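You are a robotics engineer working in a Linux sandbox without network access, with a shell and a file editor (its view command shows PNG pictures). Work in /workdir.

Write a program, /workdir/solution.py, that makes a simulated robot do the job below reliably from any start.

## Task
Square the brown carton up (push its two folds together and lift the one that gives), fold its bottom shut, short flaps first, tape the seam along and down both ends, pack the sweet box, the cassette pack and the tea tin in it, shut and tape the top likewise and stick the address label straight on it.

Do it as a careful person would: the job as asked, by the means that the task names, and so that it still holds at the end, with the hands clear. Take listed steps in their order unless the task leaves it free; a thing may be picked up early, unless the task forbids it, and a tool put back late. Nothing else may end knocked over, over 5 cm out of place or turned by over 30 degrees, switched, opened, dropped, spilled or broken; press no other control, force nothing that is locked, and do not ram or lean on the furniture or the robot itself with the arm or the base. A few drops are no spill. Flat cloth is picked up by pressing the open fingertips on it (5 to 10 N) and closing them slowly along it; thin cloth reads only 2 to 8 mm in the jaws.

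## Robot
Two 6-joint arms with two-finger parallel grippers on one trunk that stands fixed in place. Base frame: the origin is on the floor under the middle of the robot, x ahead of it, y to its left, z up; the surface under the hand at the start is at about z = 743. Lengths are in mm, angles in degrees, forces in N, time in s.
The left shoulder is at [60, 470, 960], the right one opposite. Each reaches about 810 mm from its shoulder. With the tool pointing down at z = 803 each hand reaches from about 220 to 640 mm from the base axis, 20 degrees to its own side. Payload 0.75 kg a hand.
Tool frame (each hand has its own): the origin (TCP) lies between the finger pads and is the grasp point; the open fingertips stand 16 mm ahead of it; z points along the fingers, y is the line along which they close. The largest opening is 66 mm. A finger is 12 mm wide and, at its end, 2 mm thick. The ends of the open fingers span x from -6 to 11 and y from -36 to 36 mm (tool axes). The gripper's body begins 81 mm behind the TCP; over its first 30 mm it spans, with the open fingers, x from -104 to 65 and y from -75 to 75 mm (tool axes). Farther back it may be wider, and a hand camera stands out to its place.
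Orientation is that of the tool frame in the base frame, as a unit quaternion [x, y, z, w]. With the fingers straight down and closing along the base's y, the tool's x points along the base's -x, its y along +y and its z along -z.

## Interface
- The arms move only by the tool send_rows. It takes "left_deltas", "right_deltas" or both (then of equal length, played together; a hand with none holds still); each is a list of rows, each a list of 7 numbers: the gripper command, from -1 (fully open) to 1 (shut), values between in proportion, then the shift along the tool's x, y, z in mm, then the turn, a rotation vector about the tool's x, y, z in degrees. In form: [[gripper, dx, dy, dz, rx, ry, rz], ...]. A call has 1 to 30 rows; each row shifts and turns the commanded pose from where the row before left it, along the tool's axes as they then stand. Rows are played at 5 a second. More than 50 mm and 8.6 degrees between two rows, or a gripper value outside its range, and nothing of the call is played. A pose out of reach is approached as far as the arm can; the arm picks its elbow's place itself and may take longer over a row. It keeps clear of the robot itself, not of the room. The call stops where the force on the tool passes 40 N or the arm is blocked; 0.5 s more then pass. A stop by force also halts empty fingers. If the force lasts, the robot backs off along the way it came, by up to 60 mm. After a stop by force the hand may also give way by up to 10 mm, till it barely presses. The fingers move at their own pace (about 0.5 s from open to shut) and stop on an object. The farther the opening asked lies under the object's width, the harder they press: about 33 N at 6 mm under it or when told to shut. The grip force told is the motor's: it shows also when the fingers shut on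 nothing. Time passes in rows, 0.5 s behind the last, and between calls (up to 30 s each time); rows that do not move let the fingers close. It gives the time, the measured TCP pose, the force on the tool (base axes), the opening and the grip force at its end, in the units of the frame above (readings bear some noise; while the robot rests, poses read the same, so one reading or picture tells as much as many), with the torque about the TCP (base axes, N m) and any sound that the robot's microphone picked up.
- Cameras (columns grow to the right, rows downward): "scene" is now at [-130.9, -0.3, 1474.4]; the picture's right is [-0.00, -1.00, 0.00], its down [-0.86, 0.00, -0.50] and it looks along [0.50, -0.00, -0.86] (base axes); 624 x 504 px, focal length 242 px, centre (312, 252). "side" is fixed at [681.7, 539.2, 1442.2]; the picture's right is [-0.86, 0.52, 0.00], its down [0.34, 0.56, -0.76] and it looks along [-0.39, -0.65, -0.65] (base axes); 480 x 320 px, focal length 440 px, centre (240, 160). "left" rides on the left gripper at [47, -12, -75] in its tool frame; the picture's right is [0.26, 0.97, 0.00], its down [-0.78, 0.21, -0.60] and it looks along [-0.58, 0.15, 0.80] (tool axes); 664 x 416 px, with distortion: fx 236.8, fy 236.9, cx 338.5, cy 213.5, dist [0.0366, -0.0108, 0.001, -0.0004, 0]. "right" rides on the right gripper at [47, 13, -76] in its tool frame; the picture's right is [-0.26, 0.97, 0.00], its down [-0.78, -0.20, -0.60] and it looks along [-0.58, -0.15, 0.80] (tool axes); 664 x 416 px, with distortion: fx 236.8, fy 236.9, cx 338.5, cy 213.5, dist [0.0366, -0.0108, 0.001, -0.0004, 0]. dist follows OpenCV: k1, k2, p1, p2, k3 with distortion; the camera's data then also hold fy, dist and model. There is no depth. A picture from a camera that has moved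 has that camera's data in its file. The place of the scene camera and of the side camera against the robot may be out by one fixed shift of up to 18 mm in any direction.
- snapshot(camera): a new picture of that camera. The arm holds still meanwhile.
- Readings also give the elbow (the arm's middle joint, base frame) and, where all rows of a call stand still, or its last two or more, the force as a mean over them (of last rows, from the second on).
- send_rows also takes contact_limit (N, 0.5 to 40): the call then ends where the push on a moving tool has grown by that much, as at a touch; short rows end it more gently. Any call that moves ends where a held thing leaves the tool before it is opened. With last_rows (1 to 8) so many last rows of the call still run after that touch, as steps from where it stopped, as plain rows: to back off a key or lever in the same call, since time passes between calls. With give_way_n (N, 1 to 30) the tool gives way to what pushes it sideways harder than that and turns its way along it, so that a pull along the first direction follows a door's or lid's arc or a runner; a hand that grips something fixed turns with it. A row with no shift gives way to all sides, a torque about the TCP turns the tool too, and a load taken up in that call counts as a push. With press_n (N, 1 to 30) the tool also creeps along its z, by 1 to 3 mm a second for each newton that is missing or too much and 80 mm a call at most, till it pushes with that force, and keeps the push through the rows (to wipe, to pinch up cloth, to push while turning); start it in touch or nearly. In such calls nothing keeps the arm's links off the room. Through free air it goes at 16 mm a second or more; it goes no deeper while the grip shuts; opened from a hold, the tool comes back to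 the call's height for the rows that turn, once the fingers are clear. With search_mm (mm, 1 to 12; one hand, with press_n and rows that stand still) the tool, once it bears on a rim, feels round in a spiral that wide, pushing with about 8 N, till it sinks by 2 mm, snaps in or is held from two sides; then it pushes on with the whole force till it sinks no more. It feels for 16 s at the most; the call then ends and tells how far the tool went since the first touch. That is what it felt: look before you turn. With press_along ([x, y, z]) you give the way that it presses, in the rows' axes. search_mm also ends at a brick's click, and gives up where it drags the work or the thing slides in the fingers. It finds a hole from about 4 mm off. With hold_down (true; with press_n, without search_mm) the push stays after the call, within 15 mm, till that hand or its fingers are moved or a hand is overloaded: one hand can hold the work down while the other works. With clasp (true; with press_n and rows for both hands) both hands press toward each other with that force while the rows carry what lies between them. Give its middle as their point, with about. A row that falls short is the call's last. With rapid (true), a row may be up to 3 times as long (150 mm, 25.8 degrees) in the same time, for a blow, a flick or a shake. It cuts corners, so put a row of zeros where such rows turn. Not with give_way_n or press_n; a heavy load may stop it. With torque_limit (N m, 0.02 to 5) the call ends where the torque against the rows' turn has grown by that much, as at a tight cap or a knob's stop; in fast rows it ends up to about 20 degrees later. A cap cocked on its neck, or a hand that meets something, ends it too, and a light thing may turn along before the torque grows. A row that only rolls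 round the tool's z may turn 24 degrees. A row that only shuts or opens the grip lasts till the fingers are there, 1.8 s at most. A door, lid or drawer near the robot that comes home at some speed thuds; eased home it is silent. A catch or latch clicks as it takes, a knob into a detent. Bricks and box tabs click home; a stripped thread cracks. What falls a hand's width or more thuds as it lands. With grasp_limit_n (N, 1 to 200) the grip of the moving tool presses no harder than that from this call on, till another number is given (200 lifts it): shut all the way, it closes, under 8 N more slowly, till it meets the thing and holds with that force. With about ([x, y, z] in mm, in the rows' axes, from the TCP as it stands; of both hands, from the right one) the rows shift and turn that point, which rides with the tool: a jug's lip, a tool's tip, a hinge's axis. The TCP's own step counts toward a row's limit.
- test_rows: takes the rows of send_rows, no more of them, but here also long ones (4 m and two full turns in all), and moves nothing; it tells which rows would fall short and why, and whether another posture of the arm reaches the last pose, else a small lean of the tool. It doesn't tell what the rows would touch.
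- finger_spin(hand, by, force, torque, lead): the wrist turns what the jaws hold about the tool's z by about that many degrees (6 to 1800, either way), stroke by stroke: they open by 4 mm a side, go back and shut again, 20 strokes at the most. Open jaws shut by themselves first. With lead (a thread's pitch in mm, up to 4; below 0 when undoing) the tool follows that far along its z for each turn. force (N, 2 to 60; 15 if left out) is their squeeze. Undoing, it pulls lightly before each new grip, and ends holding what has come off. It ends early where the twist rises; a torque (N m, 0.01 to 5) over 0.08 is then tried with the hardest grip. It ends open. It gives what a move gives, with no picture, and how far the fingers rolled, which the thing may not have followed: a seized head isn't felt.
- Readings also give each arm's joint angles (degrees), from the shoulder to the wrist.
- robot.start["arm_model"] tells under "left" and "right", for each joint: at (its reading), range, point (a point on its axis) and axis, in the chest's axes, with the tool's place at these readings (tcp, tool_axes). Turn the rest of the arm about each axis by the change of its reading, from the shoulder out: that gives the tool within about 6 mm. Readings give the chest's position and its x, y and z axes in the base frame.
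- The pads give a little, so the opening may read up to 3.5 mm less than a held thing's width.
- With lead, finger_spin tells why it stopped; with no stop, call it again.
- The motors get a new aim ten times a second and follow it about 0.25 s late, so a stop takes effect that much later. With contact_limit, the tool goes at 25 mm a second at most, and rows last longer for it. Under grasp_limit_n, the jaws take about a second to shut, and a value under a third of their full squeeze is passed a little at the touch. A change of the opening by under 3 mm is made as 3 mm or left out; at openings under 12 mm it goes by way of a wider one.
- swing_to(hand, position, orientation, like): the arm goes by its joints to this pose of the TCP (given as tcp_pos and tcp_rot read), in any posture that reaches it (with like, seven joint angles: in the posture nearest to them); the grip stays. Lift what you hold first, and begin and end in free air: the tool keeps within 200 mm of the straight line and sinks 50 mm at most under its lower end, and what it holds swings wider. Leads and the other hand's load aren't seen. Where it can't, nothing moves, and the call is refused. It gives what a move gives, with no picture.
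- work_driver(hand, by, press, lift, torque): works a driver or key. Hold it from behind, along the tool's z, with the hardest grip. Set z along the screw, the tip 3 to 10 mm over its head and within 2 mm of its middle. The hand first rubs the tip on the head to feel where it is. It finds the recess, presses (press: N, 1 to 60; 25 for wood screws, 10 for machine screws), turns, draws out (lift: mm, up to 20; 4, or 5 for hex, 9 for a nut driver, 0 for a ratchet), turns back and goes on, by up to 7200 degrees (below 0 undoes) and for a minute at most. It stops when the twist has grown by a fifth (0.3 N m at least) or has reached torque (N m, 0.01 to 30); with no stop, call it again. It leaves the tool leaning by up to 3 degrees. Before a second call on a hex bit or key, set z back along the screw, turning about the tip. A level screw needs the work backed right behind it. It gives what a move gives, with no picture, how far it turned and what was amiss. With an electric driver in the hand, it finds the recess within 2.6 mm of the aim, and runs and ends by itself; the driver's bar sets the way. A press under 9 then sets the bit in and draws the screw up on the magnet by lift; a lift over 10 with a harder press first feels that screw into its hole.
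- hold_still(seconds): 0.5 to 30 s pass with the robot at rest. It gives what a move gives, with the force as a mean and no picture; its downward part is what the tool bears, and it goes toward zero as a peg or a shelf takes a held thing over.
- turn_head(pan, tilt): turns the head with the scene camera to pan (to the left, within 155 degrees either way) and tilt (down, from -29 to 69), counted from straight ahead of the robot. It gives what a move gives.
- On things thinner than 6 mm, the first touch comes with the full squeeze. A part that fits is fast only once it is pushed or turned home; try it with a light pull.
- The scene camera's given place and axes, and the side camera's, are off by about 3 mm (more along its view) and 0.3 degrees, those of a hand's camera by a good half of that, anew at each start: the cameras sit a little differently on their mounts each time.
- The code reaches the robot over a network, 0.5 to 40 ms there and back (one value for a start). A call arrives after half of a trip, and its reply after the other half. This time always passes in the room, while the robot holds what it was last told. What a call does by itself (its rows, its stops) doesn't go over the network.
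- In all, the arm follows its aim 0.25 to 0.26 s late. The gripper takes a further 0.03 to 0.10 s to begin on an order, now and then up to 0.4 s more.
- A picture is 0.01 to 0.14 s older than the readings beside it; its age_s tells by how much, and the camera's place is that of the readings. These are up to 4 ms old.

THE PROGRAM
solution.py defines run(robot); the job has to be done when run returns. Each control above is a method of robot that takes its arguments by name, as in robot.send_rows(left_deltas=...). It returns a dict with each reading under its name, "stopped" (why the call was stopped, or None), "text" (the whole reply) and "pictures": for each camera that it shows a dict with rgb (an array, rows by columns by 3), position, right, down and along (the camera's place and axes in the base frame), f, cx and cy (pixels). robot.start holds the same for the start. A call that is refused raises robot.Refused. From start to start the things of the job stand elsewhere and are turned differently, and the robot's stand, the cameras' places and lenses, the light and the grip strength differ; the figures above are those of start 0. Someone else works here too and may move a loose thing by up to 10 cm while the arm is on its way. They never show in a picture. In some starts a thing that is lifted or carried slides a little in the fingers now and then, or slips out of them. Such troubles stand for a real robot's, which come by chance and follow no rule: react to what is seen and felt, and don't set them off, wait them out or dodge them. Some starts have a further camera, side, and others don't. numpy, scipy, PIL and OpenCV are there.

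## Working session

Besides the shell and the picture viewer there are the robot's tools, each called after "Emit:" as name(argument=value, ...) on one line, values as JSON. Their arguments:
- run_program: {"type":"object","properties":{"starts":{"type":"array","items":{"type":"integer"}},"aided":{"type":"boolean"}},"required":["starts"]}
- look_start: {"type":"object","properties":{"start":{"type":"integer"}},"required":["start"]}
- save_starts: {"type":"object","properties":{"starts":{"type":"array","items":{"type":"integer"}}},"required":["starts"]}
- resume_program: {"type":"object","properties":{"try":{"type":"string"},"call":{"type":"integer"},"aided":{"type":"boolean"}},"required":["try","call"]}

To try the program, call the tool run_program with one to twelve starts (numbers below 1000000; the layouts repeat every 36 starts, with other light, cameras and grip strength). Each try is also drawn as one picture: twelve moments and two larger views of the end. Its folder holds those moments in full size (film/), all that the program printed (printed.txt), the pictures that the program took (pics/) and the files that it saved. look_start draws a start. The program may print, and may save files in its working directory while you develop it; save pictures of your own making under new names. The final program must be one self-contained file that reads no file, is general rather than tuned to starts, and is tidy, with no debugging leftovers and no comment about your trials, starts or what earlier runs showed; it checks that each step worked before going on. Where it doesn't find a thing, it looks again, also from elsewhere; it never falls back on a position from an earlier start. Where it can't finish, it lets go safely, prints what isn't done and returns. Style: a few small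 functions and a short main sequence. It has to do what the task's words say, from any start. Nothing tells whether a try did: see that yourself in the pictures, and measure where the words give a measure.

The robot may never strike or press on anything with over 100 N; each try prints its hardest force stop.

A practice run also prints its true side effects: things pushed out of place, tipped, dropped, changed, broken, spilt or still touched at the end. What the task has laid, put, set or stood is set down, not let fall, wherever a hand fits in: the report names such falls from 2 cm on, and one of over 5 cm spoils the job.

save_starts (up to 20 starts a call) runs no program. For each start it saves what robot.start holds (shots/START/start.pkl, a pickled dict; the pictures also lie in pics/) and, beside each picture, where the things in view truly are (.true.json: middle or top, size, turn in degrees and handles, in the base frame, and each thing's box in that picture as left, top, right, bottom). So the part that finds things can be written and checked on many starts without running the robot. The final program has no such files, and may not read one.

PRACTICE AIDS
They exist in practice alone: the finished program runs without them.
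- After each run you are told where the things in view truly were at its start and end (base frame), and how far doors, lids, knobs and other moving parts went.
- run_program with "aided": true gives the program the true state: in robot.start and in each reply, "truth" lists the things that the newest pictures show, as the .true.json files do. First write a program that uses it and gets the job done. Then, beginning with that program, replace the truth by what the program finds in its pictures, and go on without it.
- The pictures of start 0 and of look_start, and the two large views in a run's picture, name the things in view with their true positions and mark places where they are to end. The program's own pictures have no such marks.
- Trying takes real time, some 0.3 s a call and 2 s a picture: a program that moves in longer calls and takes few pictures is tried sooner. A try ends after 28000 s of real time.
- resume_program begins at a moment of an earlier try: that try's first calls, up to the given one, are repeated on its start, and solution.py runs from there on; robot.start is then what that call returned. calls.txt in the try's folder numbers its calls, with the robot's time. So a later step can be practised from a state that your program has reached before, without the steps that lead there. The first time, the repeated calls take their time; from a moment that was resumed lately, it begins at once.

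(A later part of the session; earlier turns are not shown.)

```bash
cd /workdir && cat src/p4_arms.py
```

```text
# ---------------------------------------------------------------- moving the arms

LAG = np.array([0.1, 0.95, 0.42, 0.2, 0.22, 0.2])    # how far each joint trails its command by friction
GIVE = np.array([0.39, 0.36, 0.2, 0.9, 0.25, 2.5])   # how far each gives way per N m
MARGIN = 25                                          # kept round the arms on free ways

# A pose of the tool, the force with which one of its points is to push, and the jaws' opening.
Aim = namedtuple("Aim", "T force point width", defaults=(ZERO, ZERO, None))
# What a hand holds, the tool's pose on it, its weight and, in the tool frame, balls that fill it, its middle and its top.
Load = namedtuple("Load", "name grip weight balls middle top")
NO_LOAD = Load(None, None, 0, np.zeros((0, 4)), ZERO, ZERO)


def load_of(name, grip):
    weight, body = (5, GUN_BALLS) if name == "tape gun" else (1, balls(3, *(CORNERS + UP) * GOODS[name] / 2 + UP * 12 * (CORNERS < 0)))
    return Load(name, grip, weight, np.column_stack([apply(inv(grip), body[:, :3]), body[:, 3]]), apply(inv(grip), (20, 0, 29)), grip[2, :3])


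class Arm:
    """An arm: where it is meant to be, and what its soft joints have to be told for that."""

    def __init__(self, hand, state, reading):
        self.hand, self.state, self.bias, self.lag, self.load = hand, state, np.zeros(6), LAG.copy(), NO_LOAD
        self.width, self.exact = reading[hand + "_width"], False
        self.read(reading)
        self.meant, self.sent, self.sent_pose, self.way, self.force = self.joints, self.joints, self.told, np.zeros(6), ZERO

    def read(self, reading):
        self.joints = np.delete(np.array(reading[self.hand + "_joint angles"], float), 2)
        self.opening = reading[self.hand + "_width"]
        self.told = pose(reading[self.hand + "_tcp_pos"], Rotation.from_quat(reading[self.hand + "_tcp_rot"]).as_matrix())

    @property
    def q(self):
        return self.meant + self.state[self.hand]

    @property
    def aim(self):
        return forward(self.hand, self.q)

    @property
    def tool(self):
        """Where the tool truly is."""
        return forward(self.hand, self.joints + self.state[self.hand])

    def posture(self, T):
        """The posture for a pose that is nearest to the present one."""
        options = [self.q + wrap(inverse(self.hand, T[None], bend)[0] - self.q) for bend in (1, -1)]
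        return min(options, key=lambda q: norm(q - self.q) - 20 * min(leeway(q), 0))

    def balls(self, postures, width=None):
        return arm_balls(self.hand, postures, self.opening if width is None else width, self.load.balls)

    def command(self, q, force=ZERO, point=ZERO):
        """The joint command that takes the arm on to this posture, pushing with this force."""
        self.way = np.clip(self.way + (q - self.q) * 10, -1, 1)
        self.meant, self.force = q - self.state[self.hand], force
        torque = joint_torques(self.hand, q, force, point)
        torque += joint_torques(self.hand, q, UP * self.load.weight, self.load.middle)
        return np.clip(self.meant + self.lag * self.way + self.bias + GIVE * torque, LOWEST - 4, HIGHEST + 4)

    def line(self, aim, count):
        """Commands and openings for a straight way in so many steps."""
        postures = inverse(self.hand, between(self.aim, aim.T, shares(count)), np.sign(self.q[4]))
        if leeway(postures) < -8 or np.abs(postures[0] - self.q).max() > 170:
            raise Failed(f"the {self.hand} arm does not reach")
        forces = self.force + np.outer(shares(count), aim.force - self.force)
        widths = np.linspace(self.width, self.width if aim.width is None else aim.width, count + 1)[1:]
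        self.width = widths[-1]
        return [(self.command(q, force, aim.point), width) for q, force, width in zip(postures, forces, widths)]

    def row(self, sent, width):
        step = inv(self.sent_pose) @ forward(self.hand, sent)
        self.sent, self.sent_pose = sent, forward(self.hand, sent)
        return [float(v) for v in (np.clip(1 - width / 33, -1, 1), *step[:3, 3], *rotvec(step))]


def rows_needed(hand, a, b):
    return max(steps(forward(hand, a), forward(hand, b), 40, 6.5), int(np.abs(b - a).max() / 12) + 1)


def glide(a, b, step):
    """Postures from one to another, by about so many millimetres."""
    return a + np.outer(shares(int(np.abs((b - a) * [10, 10, 8, 4, 6, 4]).max() / step) + 1), b - a)


def leeway(postures):
    """How near the joints come to their ends."""
    return min((postures - LOWEST).min(), (HIGHEST - postures).min())


def dense(poses, length, angle):
    return np.concatenate([[poses[0]], *[between(A, B, shares(steps(A, B, length, angle))) for A, B in zip(poses, poses[1:])]])


class Arms:
    """Both arms, with straight moves and free ways round what obstacles() lists."""

    def __init__(self, robot, state, obstacles):
        self.robot, self.state, self.obstacles, self.heard = robot, state, obstacles, ""
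        self.arm = {hand: Arm(hand, state, robot.start) for hand in SIDE}

    def __getitem__(self, hand):
        return self.arm[hand]

    def call(self, control, **arguments):
        """Gives why the call was stopped, where that does no harm."""
        try:
            reading = getattr(self.robot, control)(**arguments)
        except self.robot.Refused as refusal:
            raise Refused(str(refusal)) from None
        self.heard += " ".join(line for line in reading["text"].split("\n") if "heard" in line)
        trouble = reading["stopped"] or next((key for key in reading if "out of reach" in key), None)
        for arm in self.arm.values():
            arm.read(reading)
            if trouble and (arm.hand + "_deltas" in arguments or arm.hand == arguments.get("hand")):
                arm.sent, arm.sent_pose, arm.exact = arm.joints, arm.told, False
        emptied = [hand for hand in SIDE if trouble and "the held thing left" in trouble and (f"({hand} hand)" in trouble or hand == arguments.get("hand"))]
        if trouble and not emptied:
            raise Failed(trouble)
        for hand, arm in self.arm.items():
            if arm.load.name and (hand in emptied or arm.opening < arm.width + 2):
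                name, arm.load = arm.load.name, NO_LOAD
                raise Lost(name)
        return trouble

    def play(self, commands, **options):
        """Send the hands' lists of joint commands and openings as rows."""
        moments, last = [], {hand: self[hand].sent for hand in commands}
        for moment in zip(*commands.values()):
            moment = dict(zip(commands, moment))
            count = max(rows_needed(hand, last[hand], sent) for hand, (sent, _) in moment.items())
            moments += [{hand: (last[hand] + share * (sent - last[hand]), width) for hand, (sent, width) in moment.items()}
                        for share in shares(count)]
            last = {hand: sent for hand, (sent, _) in moment.items()}
        for i in range(0, len(moments), 30):
            rows = {hand + "_deltas": [self[hand].row(*m[hand]) for m in moments[i:i + 30]] for hand in commands}
            stop = self.call("send_rows", **rows, **options)
            if stop:
                done = i + int(re.search(r"\d+", stop)[0])
                return self.play({hand: [m[hand] for m in moments[max(done - 1, 1):]] for hand in commands})

    def move(self, step=30, **paths):
        """Move one hand or both in straight lines, by so many millimetres a row."""
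        commands = {hand: [] for hand in paths}
        for moment in zip(*paths.values()):
            count = max(steps(self[hand].aim, aim.T, step, 2 + step / 6) for hand, aim in zip(paths, moment))
            for hand, aim in zip(paths, moment):
                commands[hand] += self[hand].line(aim, count)
        self.play(commands)

    def follow(self, paths, **legs):
        """Run these legs of the hands' paths, each by so many millimetres a row. The leg "near" ends in free air."""
        for leg, step in legs.items():
            moves = {hand: path[leg] for hand, path in paths.items() if leg in path}
            self.move(step, **moves)
            if leg == "near":
                self.learn(*moves)

    def grip(self, hand, width, **options):
        self[hand].width = width
        self.play({hand: [(self[hand].sent, width)] * 2}, **options)
        return self[hand].opening

    def ease(self, hand):
        """Stop pushing, and let go of what is pinched."""
        arm = self[hand]
        if not arm.load.name and arm.width > 10:
            arm.width = max(arm.width, 50)
        self.play({hand: [(arm.command(arm.joints + self.state[hand]), arm.width)]})

    def wait(self, seconds):
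        self.call("hold_still", seconds=seconds)

    def learn(self, *hands):
        """In free air: make up from now on for what the joints fall short by."""
        for hand in hands:
            arm = self[hand]
            short = np.clip(arm.meant - arm.joints, -1.5, 1.5)
            arm.bias, arm.lag = arm.bias + 0.6 * short, arm.lag + 0.25 * short * arm.way

    def room(self, hand, postures, parts):
        """For each posture and ball of an arm, the distance to the parts and to the other arm."""
        other = self[OTHER[hand]]
        (middles, radii), (places, sizes) = self[hand].balls(postures), other.balls([other.q])
        room = np.minimum(distance(middles, parts), (norm(middles[:, :, None] - places[0]) - sizes).min(2))
        return room - radii, middles

    def rate(self, hand, path, parts, load=NO_LOAD):
        """How well an arm can follow a path (below 0: not at all), and its postures on the way."""
        aims = [aim for leg in path.values() for aim in leg]
        ratings, poses = [], dense([aim.T for aim in aims], 40, 15)
        for bend in (1, -1):
            postures = inverse(hand, poses, bend)
            rating = min(leeway(postures), 12)
            if rating > -6:
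                swing = np.abs(np.diff(postures[:, 3], prepend=postures[0, 3])).max()
                middles, radii = arm_balls(hand, postures, max(aim.width or 0 for aim in aims), load.balls)
                height = (middles[..., 2] - radii)[:, :BODY_BALLS].min() - self.state["table"][3]
                rating = min(rating, (distance(middles, parts) - radii - 5).min() / 2, height, (90 - swing) / 5, np.abs(postures[:, 4]).min() - 5)
            ratings.append((rating - np.abs(postures[:, 3]).max() / 100, postures))
        return max(ratings, key=first)

    def choose(self, hand, paths, parts, load=NO_LOAD):
        """The best of some paths, earlier ones being liked better: its rating, the postures on it and the path."""
        return best_of((*self.rate(hand, path, parts, load), path) for path in paths)

    def route(self, hand, goal, but):
        """Postures through which an arm gets to the goal without touching anything."""
        arm, parts, random = self[hand], self.obstacles(*but), np.random.default_rng(0)
        end_room, end_places = self.room(hand, np.array([arm.q, goal]), parts)

        def clear(a, b, margin):
            postures = glide(a, b, 25)
            room, places = self.room(hand, postures, parts)
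            needed = np.where(norm(places[:, None] - end_places) < 130, end_room - 4, margin).min(1)
            tops = forward(hand, postures)[:, 2, :3] @ arm.load.top
            return (room >= np.minimum(needed, margin)).all() and tops.min() > -0.25

        if clear(arm.q, goal, MARGIN):
            return [goal]
        for margin in (MARGIN, MARGIN / 3):
            shifts = [UP * 70, UP * 150, UP * 250, *random.normal((-40, 0, 130), 90, (8, 3))]
            outs, ins = ([end, *[q for q in (shifted(hand, end, s) for s in shifts) if clear(end, q, margin)]]
                         for end in (arm.q, goal))
            ways = [[a, b] for a in outs for b in ins]
            for _ in range(150):
                a, b = random.choice(outs), random.choice(ins)
                ways.append([a, np.clip(random.normal((a + b) / 2 - [0, 20, 0, 0, 0, 0], 25), LOWEST, HIGHEST), b])
            for way in sorted(ways, key=lambda way: norm(np.diff([arm.q, *way, goal], axis=0)).sum()):
                if all(clear(a, b, margin) for a, b in zip(way, way[1:])):
                    return [*way, goal]
        raise Failed(f"the {hand} arm finds no free way")

    def jump(self, hand, sent):
        """Go to a nearby command by the joints. Unlike rows this gets through a straight wrist, and leaves no doubt where the command is."""
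        arm, T = self[hand], forward(hand, sent)
        try:
            self.call("swing_to", hand=hand, position=T[:3, 3].tolist(), like=np.insert(sent, 2, 0).tolist(),
                      orientation=Rotation.from_matrix(T[:3, :3]).as_quat().tolist())
            arm.sent, arm.sent_pose, arm.exact = sent, T, True
        except Refused:
            self.play({hand: [(sent, arm.width)]})

    def swing(self, hand, goals, step=40):
        """Move an arm through some postures."""
        arm, rows = self[hand], []
        for a, b in zip([arm.q, *goals], goals):
            commands = [(arm.command(q), arm.width) for q in glide(a, b, step)]
            for straight, group in itertools.groupby(commands, lambda command: abs(command[0][4]) < 10):
                if straight:
                    self.play({hand: rows})
                    rows = []
                    for sent, _ in list(group)[::-8][::-1]:
                        self.jump(hand, sent)
                else:
                    rows += group
        self.play({hand: rows})

    def travel(self, hand, goal, width=None, but=()):
        """Take an arm to a posture by a free way."""
        arm = self[hand]
        if width is not None and width < arm.width:
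            self.grip(hand, width)
        self.swing(hand, self.route(hand, goal, but), 25 if arm.load.weight else 40)
        if not arm.exact:
            self.jump(hand, arm.sent)
        self.learn(hand)
        if width is not None and width > arm.width:
            self.grip(hand, width)
```

```bash
cd /workdir && cat src/p5_cell.py
```

```text
# ---------------------------------------------------------------- what is known of the work

PARK = np.array([-10, -35, 125, 0, 70, 0.0])
SURVEY = np.array([[0, -5, 105, 0, 80, 0], [0, -15, 115, 40, 80, -60], [5, 0, 135, 75, 65, 40], [25, 15, 90, 45, 70, 90],
                   [50, 30, 70, 0, 65, -100], [70, 0, 110, -20, 40, -10], [75, -10, 138, -70, 45, 60],
                   [10, -15, 140, -100, -45, -90.0]])
# Where the things are looked for: the middle of a region, its half sizes, and their turns.
ANYWHERE = (480, -200), (300, 660)
REGIONS = {"sweet box": (*ANYWHERE, range(0, 180, 10)), "cassette pack": (*ANYWHERE, range(0, 180, 10)), "tea tin": (*ANYWHERE, [0]),
           "tape gun": (*ANYWHERE, range(-180, 180, 8)), "feeder": (*ANYWHERE, range(-180, 1, 12)),
           "carton": ((450, -130), (220, 320), range(-135, -40, 3)), "leaflet": ((740, -250), (170, 350), range(-125, -55, 3)),
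           "table": ((580, -230), (140, 330), range(-116, -64, 2))}
THINGS = [name for name in REGIONS if name != "table"]
UNSEEN = [block(pose((520, 0, 750), rot(Y * 36)), (0, -900, 0), (200, 300, 335)), block(pose(), (0, -2000, 0), (2000, 2000, 830))]


def grid(x, y, step):
    """Level shifts of up to so much either way."""
    return np.array([(*place, 0) for place in itertools.product(*(np.arange(-(r // step), r // step + 1) * step for r in (x, y)))], float)


class Cell:
    """The table and the things on it. Their state is x, y, turn and height; that of the arms and cameras is their error."""

    def __init__(self, robot):
        self.robot = robot
        self.errors = {name: np.zeros(6) for name in ("left", "right", "left camera", "right camera", "scene camera")}
        self.state = {name: np.zeros(6) for name in self.errors}
        self.state.update(table=np.array([550, -200, -90, 741.0]), square=np.array([2.0]), flaps=np.zeros(4), slip=np.zeros(6))
        self.lying, self.flipped, self.taped, self.toppled, self.wood = True, False, False, {}, None
        self.arms = Arms(robot, self.state, self.obstacles)

    def spot(self, place):
        x, y, turned, height = (*place, 0)[:4]
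        return pose((x, y, height + self.state["table"][3]), rot(UP * turned))

    def frame(self, name):
        for arm in self.arms.arm.values():
            if arm.load.name == name:
                return arm.tool @ pose(self.state["slip"][:3], rot(self.state["slip"][3:])) @ inv(arm.load.grip)
        T, square = self.spot(self.state[name]), self.state["square"][0]
        if name != "carton":
            return T @ TOPPLED[name] if self.toppled.get(name) else T
        if self.lying:
            return T @ pose((WIDTH / 2 * cos(square), 0, WIDTH / 2 * sin(square) + CARD), rot(X * 90))
        return T @ pose(UP * (LID if self.flipped else STAND))

    def parts(self, name):
        if name == "plate":
            return [PLATE]
        if name == "table":
            return [block(self.spot(self.state[name][:3]), (-584, -346, -25), (584, 346, 0), self.wood)]
        if name == "carton":
            return carton_parts(self.frame(name), self.state["square"][0], None if self.taped else self.state["flaps"],
                                None if self.flipped else np.zeros(4))
        return SHAPES[name](self.frame(name))

    def obstacles(self, *but):
        if self.wood is None:
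            return TRUNK + UNSEEN
        table, but = self.spot(self.state["table"][:3]), [*but, *[self.arms[hand].load.name for hand in SIDE]]
        walls = [block(table, (-900, 360, 0), (900, 900, 900)), block(table, (610, -346, 0), (900, 900, 900))]
        return TRUNK + walls + [part for name in REGIONS if name in self.state and name not in but for part in self.parts(name)]

    def snap(self, camera):
        picture = self.robot.snapshot(camera=camera)["pictures"][camera]
        return View(camera, picture, *({hand: getattr(self.arms[hand], key) for hand in SIDE} for key in ("joints", "opening")))

    def fit(self, views, names, spreads, reaches=(4, 3, 2, 1.5)):
        priors = {name: (self.errors.get(name, self.state[name]), spread) for name, spread in spreads.items()}
        return fit_edges(views, self.state, lambda: [part for name in names for part in self.parts(name)],
                         priors, self.obstacles("table", *names), reaches)

    def score(self, views, name, shifts=ZERO[None], coarse=1):
        """How well a thing matches the pictures when it is moved by each of the shifts."""
        parts, others = self.parts(name), self.obstacles("table", name) if name in THINGS else [PLATE]
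        blurs = [0.7 * coarse ** (1 if view.camera == "scene" else 3) for view in views]
        return norm(np.column_stack([match(view, self.state, parts, others, shifts, blur) for view, blur in zip(views, blurs)]))

    def scan(self, views, name, middle, size, turns):
        """The places in a region where a thing matches the pictures best."""
        state, found, shifts = self.state, [], grid(*size, 12)
        taken = np.array([ZERO, *[apply(self.frame(other), UP * 5) for other in THINGS if other in state and other != name]])
        height = state[name][3] if name in state else 0
        for turned in turns:
            state[name] = np.array([*middle, turned, height], float)
            scores = self.score(views, name, shifts, 2) * (distance(taken - shifts[:, None], self.parts(name)).min(1) > 4)
            found.append((-scores.max(), state[name] + [*shifts[scores.argmax()], 0]))
        return [place for _, place in sorted(found, key=first)[:4]]

    def fit_best(self, views, name, guesses, spreads, reaches=(4, 3, 2, 1.5), doubt=0):
        """Fit a thing from some guesses of the first entry of spreads, and keep the best fit. One far from the first guess is doubted."""
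        before, key, fitted = {key: self.state[key] for key in spreads}, next(iter(spreads)), []
        for guess in guesses:
            self.state.update({key: np.array(value, float) for key, value in {**before, key: guess}.items()})
            self.fit(views, [name], spreads, reaches)
            trust = 1 - doubt * min(norm(self.state[key] - guesses[0]) / 60, 1)
            fitted.append((trust * self.score(views, name)[0], {key: self.state[key] for key in spreads}))
        score, best = max(fitted, key=first)
        self.state.update(best)
        return score

    def find(self, views, name, *region):
        """Search a region of the first picture for a thing."""
        return self.fit_best(views, name, self.scan(views[:1], name, *region), {name: (20, 20, 8, 0)})

    def track(self, views, name):
        """Search round the place where a thing is expected. The arms' errors may give a little, to be right just there."""
        expected = self.state[name]
        spreads = {name: (12, 12, 5, 0), **{view.camera: [0.15] * 6 for view in views if view.camera in SIDE}}
        if name == "carton" and self.state["square"][0] > 10 and not self.taped:
            spreads.update(square=[0 if self.flipped else 4], flaps=[0 if self.lying else 6, 0] * 2)
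        guesses = self.scan(views, name, expected[:2], (132, 132), expected[2] + np.arange(-14, 15, 7))
        return self.fit_best(views, name, [expected, *guesses[:3]], spreads, (8, 5, 3, 2), 0.15)

    def track_flaps(self, views, before):
        """Each flap is where it is expected, halfway there or where it was before."""
        for flap in np.flatnonzero(np.abs(self.state["flaps"] - before) > 25):
            flaps = self.state["flaps"]
            guesses = [flaps + share * (before - flaps) * (np.arange(4) == flap) for share in (0, 0.5, 1)]
            self.fit_best(views, "carton", guesses, {"flaps": [8] * 4}, (6, 3), 0.04)

    def align(self, hand, views):
        """Find roughly by how much an arm's joints are misread."""
        parts = [part for name in THINGS for part in self.parts(name)]
        for blur, spread in ((5, 2.5), (2.5, 1)):
            strokes = [stroke_ends(parts, *seen_strokes(view, self.state, parts, TRUNK, 6 * blur)) for view in views]

            def score(errors):
                total = np.zeros(len(errors))
                for view, ends in zip(views, strokes):
                    places = forward(hand, view.joints[hand] + errors) @ inv(forward(hand, view.joints[hand])) @ view.told
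                    uv = view.pixels(apply(inv(places), ends[::len(ends) // 100 + 1].reshape(-1, 3)))
                    total += edge_score(view, uv.reshape(len(errors), -1, 2, 2), blur).sum(1)
                return total

            self.state[hand] = search(score, self.state[hand], spread * np.array([0.6, 0.5, 0.5, 1, 1, 1]))

    def calibrate(self, views):
        """Find the things. Then fit them, the table's height and the errors of the arms and cameras to all pictures at once."""
        self.wood = tuple(np.median(sample(views[0].rgb, views[0].project(self.state, (520, -200, 740) + grid(150, 400, 20))), 0))
        for name, region in REGIONS.items():
            self.find(views[:1], name, *region)
        places = {name: (20, 20, 5 * (name != "tea tin"), 0) for name in THINGS}
        places.update({"table": (0, 0, 0, 10), "scene camera": [9] * 3 + [0.3] * 3})
        self.fit(views[:1], [*THINGS, "plate"], places, (6, 4, 3, 2))
        for hand in SIDE:
            self.align(hand, [view for view in views if view.camera == hand])
            places.update({hand: (1.5, 0.7, 0.7, 3, 3, 3), hand + " camera": [2] * 3 + [0.2] * 3})
        self.fit(views, [*THINGS, "plate"], places, (12, 10, 8, 5, 4))
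        for name in ("carton", "table"):
            self.find(views, name, *REGIONS[name])
        met = self.fit(views, [*THINGS, "plate"], places, (5, 3, 2))
        self.errors = {name: self.state[name].copy() for name in self.errors}
        return met.mean()

    def survey(self):
        """Look at the table with the head and, from many sides, with both hands."""
        self.arms.call("turn_head", pan=-10, tilt=52)
        for hand in SIDE:
            self.arms.travel(hand, PARK, 66)
        views = [self.snap("scene")]
        for hand in SIDE:
            for posture in SURVEY:
                self.arms.travel(hand, posture)
                views.append(self.snap(hand))
            self.arms.travel(hand, PARK)
        if self.calibrate(views) < 0.15:
            raise Failed("the things on the table are not made out")

    def locate(self, name, *hands):
        """Look where a thing is now, with the head and these hands."""
        views, expected = [self.snap(camera) for camera in ("scene", *hands)], self.state[name]
        if self.track(views, name) < 0.25:
            self.state[name] = expected
            raise Lost(name)
        return views

    def seek(self, views, name):
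        """Search the table and the robot's plate for a thing that may have fallen."""
        found, turns = [], range(0, 180, 15) if name in GOODS else self.state[name][2] + np.arange(-48, 49, 6)
        regions = {0: ANYWHERE, PLATE_TOP - self.state["table"][3]: ((30, 0), (140, 380))}
        for toppled, height in itertools.product({False, name in TOPPLED}, regions if name in GOODS else [0]):
            self.toppled[name], self.state[name] = toppled, np.array([0, 0, 0, height])
            score = self.find(views, name, *regions[height], range(0, 360, 8) if name == "tape gun" else turns)
            found.append((score, toppled, self.state[name]))
        score, self.toppled[name], self.state[name] = max(found, key=first)
        if name in GOODS and distance(apply(self.spot(self.state[name]), UP * 5), self.parts("carton")) < 4:
            self.state[name][3] = 9
        return score

    def recover(self, name, hand):
        """Look all over for a lost thing, from more and more sides."""
        views, expected = [self.snap(camera) for camera in ("scene", hand)], self.state[name]
        for posture in SURVEY[3:7]:
            if self.seek(views, name) > 0.3:
                return
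            self.state[name] = expected
            self.arms.travel(hand, posture)
            views = [self.snap(camera) for camera in (hand, "scene")]
        raise Failed(f"the {name} is not to be found")

    def locate_held(self, hand):
        """Look how the load sits in a hand."""
        self.track_held([self.snap(camera) for camera in (hand, "scene")], self.arms[hand])

    def track_held(self, views, arm):
        name, slides, guesses = arm.load.name, grid(21, 21, 3)[:, [0, 2, 1]], [np.zeros(6)]
        for pitch in (-4, 0, 4):
            self.state["slip"][4] = pitch
            scores = self.score(views[:1], name, slides @ arm.tool[:3, :3].T, 1.8) * (1 - norm(slides) / 200)
            guesses.append([*slides[scores.argmax()], 0, pitch, 0])
        self.fit_best(views, name, guesses, {"slip": (3, 1, 3, 1, 1.5, 1), arm.hand: [0.15] * 6}, (12, 8, 5, 3), 0.3)
        arm.load = load_of(name, inv(self.frame(name)) @ arm.tool)
        self.state["slip"] = np.zeros(6)
```

```bash
cd /workdir && cat src/p6_ways.py src/p7_plan.py
```

```text
# ---------------------------------------------------------------- the hands' paths
# A path is a dict of legs, each a list of aims. These functions give the paths that a hand may take for one step.
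# B is the carton's pose, with x along its seam and z up; F is the place on the table under it.

TIP, PAD = np.array([9.0, 0, 16]), np.array([2.0, 0, 16])       # the fingers' end: its edge under the camera, its middle


def raised(T, height):
    return pose(UP * height) @ T


def pointing(azimuth, lean):
    """The fingers point down, but by so much toward the azimuth, with the hand's camera beneath."""
    return rot(UP * azimuth) @ rot(Y * (180 - lean))


def touch(B, place, R, force=ZERO, width=None, point=TIP):
    return Aim(B @ pose(place - R @ point, R), B[:3, :3] @ force, point, width)


def drag_paths(start, goal, hand, alone=False):
    """Draw the flat carton over the table under the fingertips. One hand alone leads it; it takes both to turn it."""
    way = apply(inv(start), goal[:3, 3])
    spot = X * 50 + way / norm(way / (80, 45, 1) + 1e-6) if alone else X * (-90 if hand == "left" else 95)
    for lean, azimuth in itertools.product((10, 14), (0, 30, -30) if hand == "left" else (180, 140, 90, 270)):
        def aim(F, height, push=0):
            return touch(F, spot + UP * height, pointing(azimuth, lean), -UP * push, 0, PAD)

        yield {"near": [aim(start, 55), aim(start, 22)], "touch": [aim(start, 9), aim(start, 7, 7)],
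               "carry": [aim(goal, 7, 7)], "leave": [aim(goal, 12), aim(goal, 55)]}


def unturned(start, goal):
    """Where the flat carton is drawn to before it is turned."""
    return pose(apply(goal, X * 30) - apply(start, X * 30)) @ start


def square_paths(F, hand, squeeze=0, level=11):
    """Push the folds together and lift the right one in an arc; then draw it far past square, as the card springs back."""
    for sway, way in itertools.product((0, 12), (1, -1)):
        def aim(u, height, tilt, force=ZERO):
            R = rot(X * sway) @ axes((SIDE[hand] * sin(tilt), 0, -cos(tilt)), -way * Y)
            width, point = (0, (2, -2 * way, 16)) if hand == "left" else (66, (2, -33 * way, 12))
            return touch(F, (u, 0, height), R, force, width, np.array(point, float))

        def arc(angle):
            fold = np.array([LENGTH + WIDTH * cos(angle), 0, WIDTH * sin(angle)])
            force = np.interp(angle, (8, 25, 50), (squeeze + 4, 13, 6)) * unit(fold)
            if hand == "left":
                return aim(-107, 1, np.interp(angle, (10, 95), (23, 49)), force * X - 2 * UP)
            return aim(fold[0] - 108, fold[2], 18.5 - angle / 10, -force)

        def over(angle, push, above=0):
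            return aim(112 + WIDTH * cos(angle), 16 + WIDTH * sin(angle) + above, -5, -(UP + X / 4) * push)

        if hand == "left":
            path = {"near": [aim(-123, 60, 23), aim(-123, 14, 23)], "touch": [*[aim(-123, 1, 23, -2 * UP)] * 2, aim(-111, 1, 23, -2 * UP), *[aim(-109, 1, 23, X * squeeze - 2 * UP)] * 3],
                    "pop": [aim(-108, 1, tilt, X * squeeze - 2 * UP) for tilt in (23, 23, 20, 18, 20, 23, 26, 29, 26, 23)]}
            rest = {"leave": [aim(-112, 3, 46), aim(-150, 45, 46), aim(-215, 105, 46)]}
        else:
            path = {"near": [aim(278, 60, 17), aim(274, level + 6, 17)],
                    "touch": [*[aim(u, level, 17) for u in (271, 269, 261)], *[aim(260, level, 17, -X * squeeze)] * 3],
                    "pop": [aim(260, level + 14, 17, -X * squeeze)] * 10}
            rest = {"press": [aim(125, 163, -2, -8 * UP - 2 * X)], "over": [*[over(a, 8) for a in (90, 100, 110, 120)], over(120, 5, -31)],
                    "back": [over(120, 0, -20), over(118, 0, 60)]}
        yield {**path, "start": [arc(15), arc(25), arc(36)], "lift": [arc(50), arc(65), arc(85)], **rest}


def clasp(poses, side, spot, width, squeeze, attitude):
    """Press on an end wall of the carton through a list of its poses; attitude(B) is the hand's, in the carton's axes."""
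    def aim(B, gap, force=0):
        return touch(B, (-side * (END + gap), *spot), attitude(B), side * X * force, width, PAD)

    start, end = poses[0], poses[-1]
    return {"touch": [aim(start, 22), aim(start, 8), aim(start, 0), aim(start, 0, squeeze)],
            "carry": [aim(B, 0, squeeze) for B in [*dense(poses, 25, 7), end]], "leave": [aim(end, 0), aim(end, 6), aim(end, 22)]}


def roll_paths(B, F, angle, hand):
    """Lift the carton, roll it about its seam and set it down at F. The open fingertips only grip when nearly square on it."""
    flip = angle == -180
    lifted, end = raised(B, F[2, 3] + 185 - B[2, 3]), raised(F, 185) @ turn(X * 180 * flip)
    poses = [B, lifted, lifted @ turn(X * angle / 2), end, raised(end, (LID if flip else STAND) - 185)]
    for roll in (0, -15, 15, -30, 30):
        R = rot(X * (angle + roll)) @ axes(SIDE[hand] * X, -UP)
        yield clasp(poses, SIDE[hand], (0, -22), 66, 11, lambda B: R @ rot(Y * -10 * (B[2, :3] @ R[:, 0])))


def slide_paths(poses, hand):
    """Slide the standing carton between the backs of the shut fingers."""
    side = SIDE[hand]
    for sway, way in itertools.product((0, -20, 20, -40, 45), (1, -1)):
        R = rot(X * sway) @ axes((side * sin(32), 0, -cos(32)), -way * Y)
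        yield clasp(poses, side, (-52, 20), 0, 4, lambda B: R)


def flap_point(u, side, angle, radius, off):
    """A point by a long flap that is folded inward by the angle, so far off its middle plane to the outside."""
    return u, side * (HINGE[1] - radius * sin(angle) + off * cos(angle)), 53 + radius * cos(angle) + off * sin(angle)


def flare_paths(B, hand, _):
    """Fold a long flap outward."""
    side = SIDE[hand]
    legs = {"fold": [(0, 115, -22), (0, 55, -22), *[(-angle, 52, -4) for angle in range(0, 115, 19)]], "leave": [(-60, 52, -25), (-10, 115, -25)]}
    for lean, azimuth in itertools.product((30, 42), (0, -25, 25)):
        R = pointing(90 - 90 * side + azimuth, lean)
        yield {leg: [touch(B, flap_point(-8 * side, side, *point), R, width=0) for point in arc] for leg, arc in legs.items()}


SHORT_ARC = [(-35, 60), (-5, 55), (20, 42), (35, 22), (38, -2)]     # inward and upward from a short flap's hinge


def tuck_paths(B, hand, _):
    """Fold a short flap of the empty carton right in and pinch it to its wall, so that it stays down."""
    side = SIDE[hand]
    legs = {"fold": [*[(*point, 66) for point in (*SHORT_ARC, (33, -15), (26, -27))], (22, -27, 50), (18, -27, 35), (14, -27, 16)],
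            "leave": [(18, -27, 35), (26, -27, 66), (33, -15, 66), (38, 0, 66), (10, 105, 66)]}
    for tilt in (10, 20, 0, 25):
        R = rot(-Y * side * tilt) @ pointing(90, 25)
        yield {leg: [touch(B, (side * (inward - HINGE[0]), 45, 49 + up), R, width=width, point=16 * UP - Y * side * width / 2)
                     for inward, up, width in points] for leg, points in legs.items()}


def shut_paths(B, hand, flaps):
    """Both hands fold the short flaps. The left one straddles the far long flap and pinches it over them for the right one to press."""
    for lean, azimuth in itertools.product((45, 55, 35), (0, 15, -15)) if hand == "left" else ():
        def aim(inward, up, tilt, width=66, back=0):
            R = rot(X * tilt) @ pointing(azimuth, lean)
            place = np.array([inward - HINGE[0], 33 - flaps[FAR] / 4, 49 + up]) - R[:, 2] * back
            return touch(B, place, R, width=width, point=TIP - Y * (width / 2 + 1))

        pinch, out = [aim(*SHORT_ARC[-1], 50, width) for width in (66, 55, 44, 33, 22, 22, 22, 22)], [aim(38, 3, 50, 36, 80)] * 3
        yield {"fold": [*[aim(*point, 0.8 * flaps[FAR]) for point in SHORT_ARC], *pinch, aim(38, 3, 50, 36), *out], "leave": out}
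    for lean, azimuth in itertools.product((35, 45, 28), (160, 135, 180)) if hand == "right" else ():
        def aim(*place, push=0):
            return touch(B, place, pointing(azimuth, lean), -UP * push, 0)

        short, over = [aim(HINGE[0] - inward, -15, 49 + up) for inward, up in SHORT_ARC], [aim(75, -15, 115), aim(50, 38, 115), *[aim(50, 38, 75)] * 3]
        yield {"fold": [*short, *short[-1:] * 5, *over, aim(50, 38, LID), aim(50, 38, LID, push=14)],
               "leave": [aim(50, 38, LID + up) for up in (10, 50, 85)]}


def fold_paths(B, hand, flaps):
    """Both hands fold the long flaps, pushing against each other. A hand whose flap is far ahead backs the carton's wall instead."""
    angle = flaps[FAR if hand == "left" else NEAR]
    legs = {"fold": [(angle, 53, 32, 0), *[(a, 53, 3, 0) for a in np.linspace(angle, 50, 5)], (70, 53, 3, 6), (88, 53, 2, 12)],
            "leave": [(75, 53, 5, 0), (45, 53, 12, 0), (35, 53, 75, 0)]}
    if angle > flaps[LONG].min() + 30:
        legs = {"fold": [(0, -12, 32, 0), *[(0, -12, 2, 0)] * 7], "leave": [(0, up, 32, 0) for up in (-12, 60)]}
    for azimuth, lean in itertools.product((-40, -25, -55) if hand == "left" else (115, 135, 90), (60, 50)):
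        yield {leg: [touch(B, flap_point(0, SIDE[hand], *point), pointing(azimuth, np.interp(point[0], (20, 70), (lean, 45))), -UP * push, 0)
                     for *point, push in arc] for leg, arc in legs.items()}


def hold_path(B):
    """The left hand comes down with a finger on either long flap. Once the tape holds them, it moves beside the seam."""
    legs = {"hold": [(-60, 26, 80, -35, 66, 0), (-60, 24, 38, -35, 66, 0), (-60, 8, 20, -35, 66, 2), (-60, 2, 3, -35, 66, 6),
                     (-60, 0, 3, -50, 66, 6), (-60, 0, 0, -50, 66, 14)],
            "aside": [(-60, 0, 9, -50, 66, 0), (-45, 58, 8, -55, 0, 0), (-45, 58, 0, -55, 0, 0), (-45, 58, 0, -55, 0, 18)]}
    return {leg: [touch(B, (u, v, LID + up), pointing(azimuth, 50), -UP * push, width) for u, v, up, azimuth, width, push in points]
            for leg, points in legs.items()}


def shove_paths(G, goal):
    """Slide the tape gun over the table by its handle."""
    for lean, azimuth in itertools.product((0, 15, -15, 30, -30), (0, 180)):
        aims = [touch(T, (-52, -17.5, 12), pointing(azimuth, lean), point=PAD) for T in (raised(G, 65), G, goal, raised(goal, 65))]
        yield {"touch": [aim._replace(width=56) for aim in aims[:2]], "carry": aims[2:3], "leave": aims[3:]}


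GUN_GRIP = pose((-56, -17.5, 24), axes((cos(50), 0, -sin(50)), UP))
GUN_HELD = pose((-56, -17.5, 24), axes((cos(39), 0, -sin(39)), UP))
CANT = 15       # the roller leans on its free end, which keeps the gun's side plate off the carton


def rolling(B, grip, u, down, face, slant, twist=0, push=0, v=0):
    """The roller bears on the carton so far along and below its top; face is -90 on the first end, 0 on top, 90 on the last.

    The gun slants by so much from the upright, and the hand is turned on by twist, as the gun yields in its grip."""
    normal, travel = np.array([-sin(face), 0, cos(face)]), np.array([-cos(face), 0, -sin(face)])
    R = rot(-travel * CANT) @ axes(-Y, (sin(slant), 0, -cos(slant))) @ rot(X * twist / 2)
    T = B @ pose((u, v, LID - down) + 17.5 * normal, R) @ pose(-ROLLER) @ turn(-UP * twist, grip[:3, 3]) @ grip
    return Aim(T, B[:3, :3] @ (0.35 * travel - normal) * push, apply(inv(grip), ROLLER))


TAPING = {"near": [(END + 25, 20, -90, 12), (END + 22, 62, -90, 12)],
          "up": [(END + 2, 62, -90, 12), (END, 48, -90, 12, 8, 4), (END, 0, -90, 20, 8, 4), (END, 0, -45, 22, 6, 3),
                 (END - 10, 0, 0, 22, 4, 3), (80, 0, 0, 14, 2, 5, 3), (55, 0, 0, 3, 0, 8, 4), (30, 0, 0, 3, 0, 8, 4)],
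          "along": [(-95, 0, 0, 3, 0, 8, 4), (-END - 4, 0, 0, 10, 0, 5, 4), (-END - 10, -5, 45, 30, -2, 0, 6), (-END - 12, 16, 90, 66, -3, 0, 8)],
          "down": [(-END, 14, 90, 66, -7, 6, 8), (-END + 5, 46, 90, 66, -7, 6, 12)],
          "cut": [(-END, 52, 90, 42, -6, 3, 12), (-END - 25, 52, 90, 46, -3, 0, 8), (-END - 30, -40, 90, 30)]}


def tape_path(B, grip):
    return {leg: [rolling(B, grip, *point) for point in points] for leg, points in TAPING.items()}


# Where each of the goods is to stand in the carton (x, y, turn) and how far the hand leans that puts it there.
PACKING = {"sweet box": (-25, 21, 8, 0), "cassette pack": (-30, -30, 8, 0), "tea tin": (72, -22, 0, 28)}


def goods_grip(name, azimuth, lean, depth=13):
    return pose(UP * (GOODS[name][2] - depth), pointing(azimuth, lean)) @ pose(X * -2)


def jaws_for(name):
    return min(GOODS[name][1] + 22, 66) if name in GOODS else 56


def pick_paths(name, T, grip):
    alike = range(0, 360, {"tea tin": 30, "tape gun": 360}.get(name, 180))
    ends = [T] if T[2, 2] > 0.5 else [T, T @ turn(Y * 180, UP * GOODS[name][2] / 2)]
    poses = (end @ turn(UP * angle) @ grip for end in ends for angle in alike)
    return ({"at": [Aim(P, width=jaws_for(name))]} for P in poses if abs(P[2, 1]) < 0.1 < -P[2, 2])


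def packing_grips(name):
    """A low thing is held by the very fingertips, to keep the gripper's body over the carton's rim."""
    lean, depth = PACKING[name][3], min(GOODS[name][2] - 32, 13)
    return [goods_grip(name, 0, lean, depth), goods_grip(name, 180, -1.3 * lean, depth)]


def pack_path(B, name, grip):
    """Into the middle of the carton's mouth, sideways and down onto its floor."""
    x, y, turned, _ = PACKING[name]
    places = [(0.6 * x, -25, 105), (0.7 * x, 0.6 * y, 45), (x, y, 25), (x, y, -35), (x, y, -47)]
    aims = [Aim(B @ pose(place, rot(UP * turned)) @ grip) for place in places]
    return {"lower": aims, "leave": aims[::-1]}


def label_aim(L, R, y, height, width):
    """The jaws lie over and under the near end of the label, whose middle is at L."""
    return touch(L, (0, y, height), R, width=width, point=PAD - 9 * UP)


def label_grips():
    for azimuth, way in itertools.product((0, 25, -25, 50, -50, 75, -75), (1, -1)):
        yield rot(X * -29) @ rot(UP * azimuth) @ axes(Y, way * X)


def peel_path(feeder, R):
    L = feeder @ pose((0, -38.5, 75))
    return {"near": [label_aim(L, R, -80, 8, 26), label_aim(L, R, -68, 8, 26)], "touch": [label_aim(L, R, -35, 8, 26)],
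            "lift": [label_aim(L, R, -35, 34, 0), label_aim(L, R, -43, 80, 0)]}


def lay_path(L, R):
    return {"lay": [label_aim(L, R, *place, 0) for place in ((-22, 80), (-22, 46), (-30, 29), (-34, 16), (-35, 10))],
            "leave": [label_aim(L, R, *place, 14) for place in ((-35, 15), (-35, 15), (-35, 15), (-68, 15), (-100, 45))]}


def smooth_paths(L):
    """Press the label's far end down, and all of it once the other hand has let go."""
    dabs = [(x, y, *dab) for y in (-30, 0, 30) for x in (-16, 16) for dab in ((8, 0), (0, 0), (0, 7), (0, 7), (8, 0))]
    legs = {"press": [(0, 25, 50, 0), (0, 25, 8, 0), (0, 25, 0, 0), (0, 25, 0, 7), (0, 25, 0, 7)], "dab": [(0, 25, 8, 0), *dabs, (16, 30, 50, 0)]}
    for lean, azimuth in itertools.product((25, 35, 45), (-90, -115, -65, -140, -40, -165, -15)):
        yield {leg: [touch(L, place, pointing(azimuth, lean), -UP * push, 0) for *place, push in points] for leg, points in legs.items()}
# ---------------------------------------------------------------- where to work


def lattice(low, high):
    return np.array(list(itertools.product(*(np.linspace(a, b, int((b - a) / 45) + 2) for a, b in zip(low, high)))))


# The room that the carton takes up when flat, while it is squared and rolled, when it stands, and with its flaps spread.
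FLAT_ROOM = lattice((-112, -129, 0), (262, 129, 8))
SQUARING_ROOM = np.vstack([lattice((-112, -129, 0), (200, 129, 160)), lattice((200, -129, 0), (255, 129, 50)),
                           lattice((-220, -129, 80), (-150, 129, 120)), lattice((-END, -151, 120), (END, 151, 260))])
STANDING_ROOM = lattice((-END, -FLANK, 0), (END, FLANK, 260))
SPREAD_ROOM = lattice((-END, -155, 75), (END, 155, 150))
SHELF = np.array([(50, -80), (50, 75), (-50, 0)])      # the goods wait on the robot's plate, where both arms reach
SHELVED = block(pose(UP * PLATE_TOP), (-125, -105, 0), (110, 100, 70))
ASIDE = ("table", "carton", *GOODS)


def places_near(place, x, y, turns):
    """Places round the given one, the nearest first."""
    shifts = [shift + UP * turned for shift in grid(x, y, 25) for turned in turns]
    return [place[:3] + shift for shift in sorted(shifts, key=lambda shift: norm(shift * (1, 1, 4)))]


def best_place(places, ratings):
    """The place whose worst rating is best, and that rating. Early places need not be as good as late ones."""
    best = -20, places[0]
    for i, place in enumerate(places):
        needed, worst = best[0] + 0.5, 99
        for rating in ratings(place):
            worst = min(worst, rating)
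            if worst < needed:
                break
        else:
            best = worst, place
        if best[0] > (1.5 if i == 0 else 6 - i / 60):
            break
    return best


class Plan:
    """Where the tape gun is to lie, where the carton is squared and rolled, and where it is packed and taped."""

    def __init__(self, cell):
        self.cell, self.home, plans = cell, cell.state["tape gun"].copy(), []
        for reach in (0, 60, 150):
            rating, gun = best_place(places_near(self.home[:3] - Y * reach, 250, 25 if reach else 150, range(-30, 46, 15)), self.gun_ratings)
            cell.state["tape gun"] = np.array([*gun, 0])
            squaring, self.square = best_place(places_near(np.array([380, -130, -90]), 150, 150, (0, -8, 8)), self.square_ratings)
            taping, tape = best_place(places_near(np.array([410, -110, -40]), 125, 175, range(-20, 31, 10)), self.tape_ratings)
            plans.append((min(rating, squaring, taping), gun, self.square, tape))
            self.log = getattr(self, "log", []) + [(rating, gun, squaring, self.square, taping, tape)]
            if plans[-1][0] > 1.5:
                break
        cell.state["tape gun"] = self.home.copy()
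        _, self.gun, self.square, self.tape = max(plans, key=first)

    def rate(self, hand, paths, but=ASIDE, load=NO_LOAD, shelved=True):
        return self.cell.arms.choose(hand, paths, [SHELVED] * shelved + self.cell.obstacles(*but), load)[0]

    def clearance(self, room, poses, overhang, but=ASIDE):
        """Rates how freely something gets through these poses on the table."""
        points = apply(dense(poses, 40, 10), room)
        parts = [part for part in self.cell.obstacles(*but) if part is not PLATE or room is not FLAT_ROOM]
        beyond = distance(points[:, room[:, 2] == 0] - UP * 12, self.cell.parts("table")).max(1)
        gaps = np.minimum(distance(points, parts).min(1) - 8, overhang - beyond) / 2
        return gaps[-1] if gaps.min() > gaps[0] - 1 else gaps.min()

    def gun_ratings(self, place):
        home, G, but = self.cell.spot(self.home), self.cell.spot(place), ("table", "tape gun", *GOODS)
        yield self.rate("right", [{"at": [Aim(G @ GUN_GRIP, width=56)]}], but)
        if norm(place - self.home[:3]) > 1:
            yield self.clearance(np.vstack([lattice((-153, -28, 0), (-20, -7, 43)), lattice((-20, -55, 0), (153, 55, 55))]), [home, G], 20, but)
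            yield self.rate("right", shove_paths(home, G), but)

    def square_ratings(self, place):
        start, F = self.cell.spot(self.cell.state["carton"]), self.cell.spot(place)
        halfway = unturned(start, F)
        yield self.clearance(SQUARING_ROOM, [F], 60)
        yield self.clearance(FLAT_ROOM, [start, halfway, F], 70) + 4
        for hand in SIDE:
            yield self.rate(hand, tuck_paths(raised(F, STAND), hand, 0))
            yield self.rate(hand, roll_paths(raised(F, STAND), F, -180, hand))
            yield self.rate(hand, roll_paths(F @ pose((20, 0, FLANK), rot(X * 90)), F, -90, hand))
            yield self.rate(hand, square_paths(F, hand))
            yield self.rate(hand, drag_paths(halfway, F, hand))
        yield self.rate("right", drag_paths(start, halfway, "right", True))

    def tape_ratings(self, place):
        start, F = self.cell.spot(self.square), self.cell.spot(place)
        B, low = raised(F, STAND), raised(F, LID)
        yield self.clearance(STANDING_ROOM, [start, F], 25)
        yield self.clearance(np.vstack([STANDING_ROOM, SPREAD_ROOM]), [F], 25)
        for T, turned in itertools.product((B, low), (-4, 4)):
            yield self.rate("right", [tape_path(T @ turn(UP * turned), GUN_HELD)], (*ASIDE, "tape gun"), load_of("tape gun", GUN_HELD), T is B)
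        for hand in SIDE:
            yield min(self.rate(hand, fold_paths(B, hand, np.zeros(4))), self.rate(hand, fold_paths(low, hand, np.array([-60, 90, 40, 90]))))
            yield min(self.rate(hand, shut_paths(low, hand, [-60] * 4)), self.rate(hand, flare_paths(low, hand, 0)))
            yield self.rate(hand, slide_paths([raised(start, LID), low], hand))
        yield min(self.rate("left", [hold_path(T)]) for T in (B, low))
        for name in GOODS:
            yield self.rate("right", (pack_path(low, name, grip) for grip in packing_grips(name)))
```

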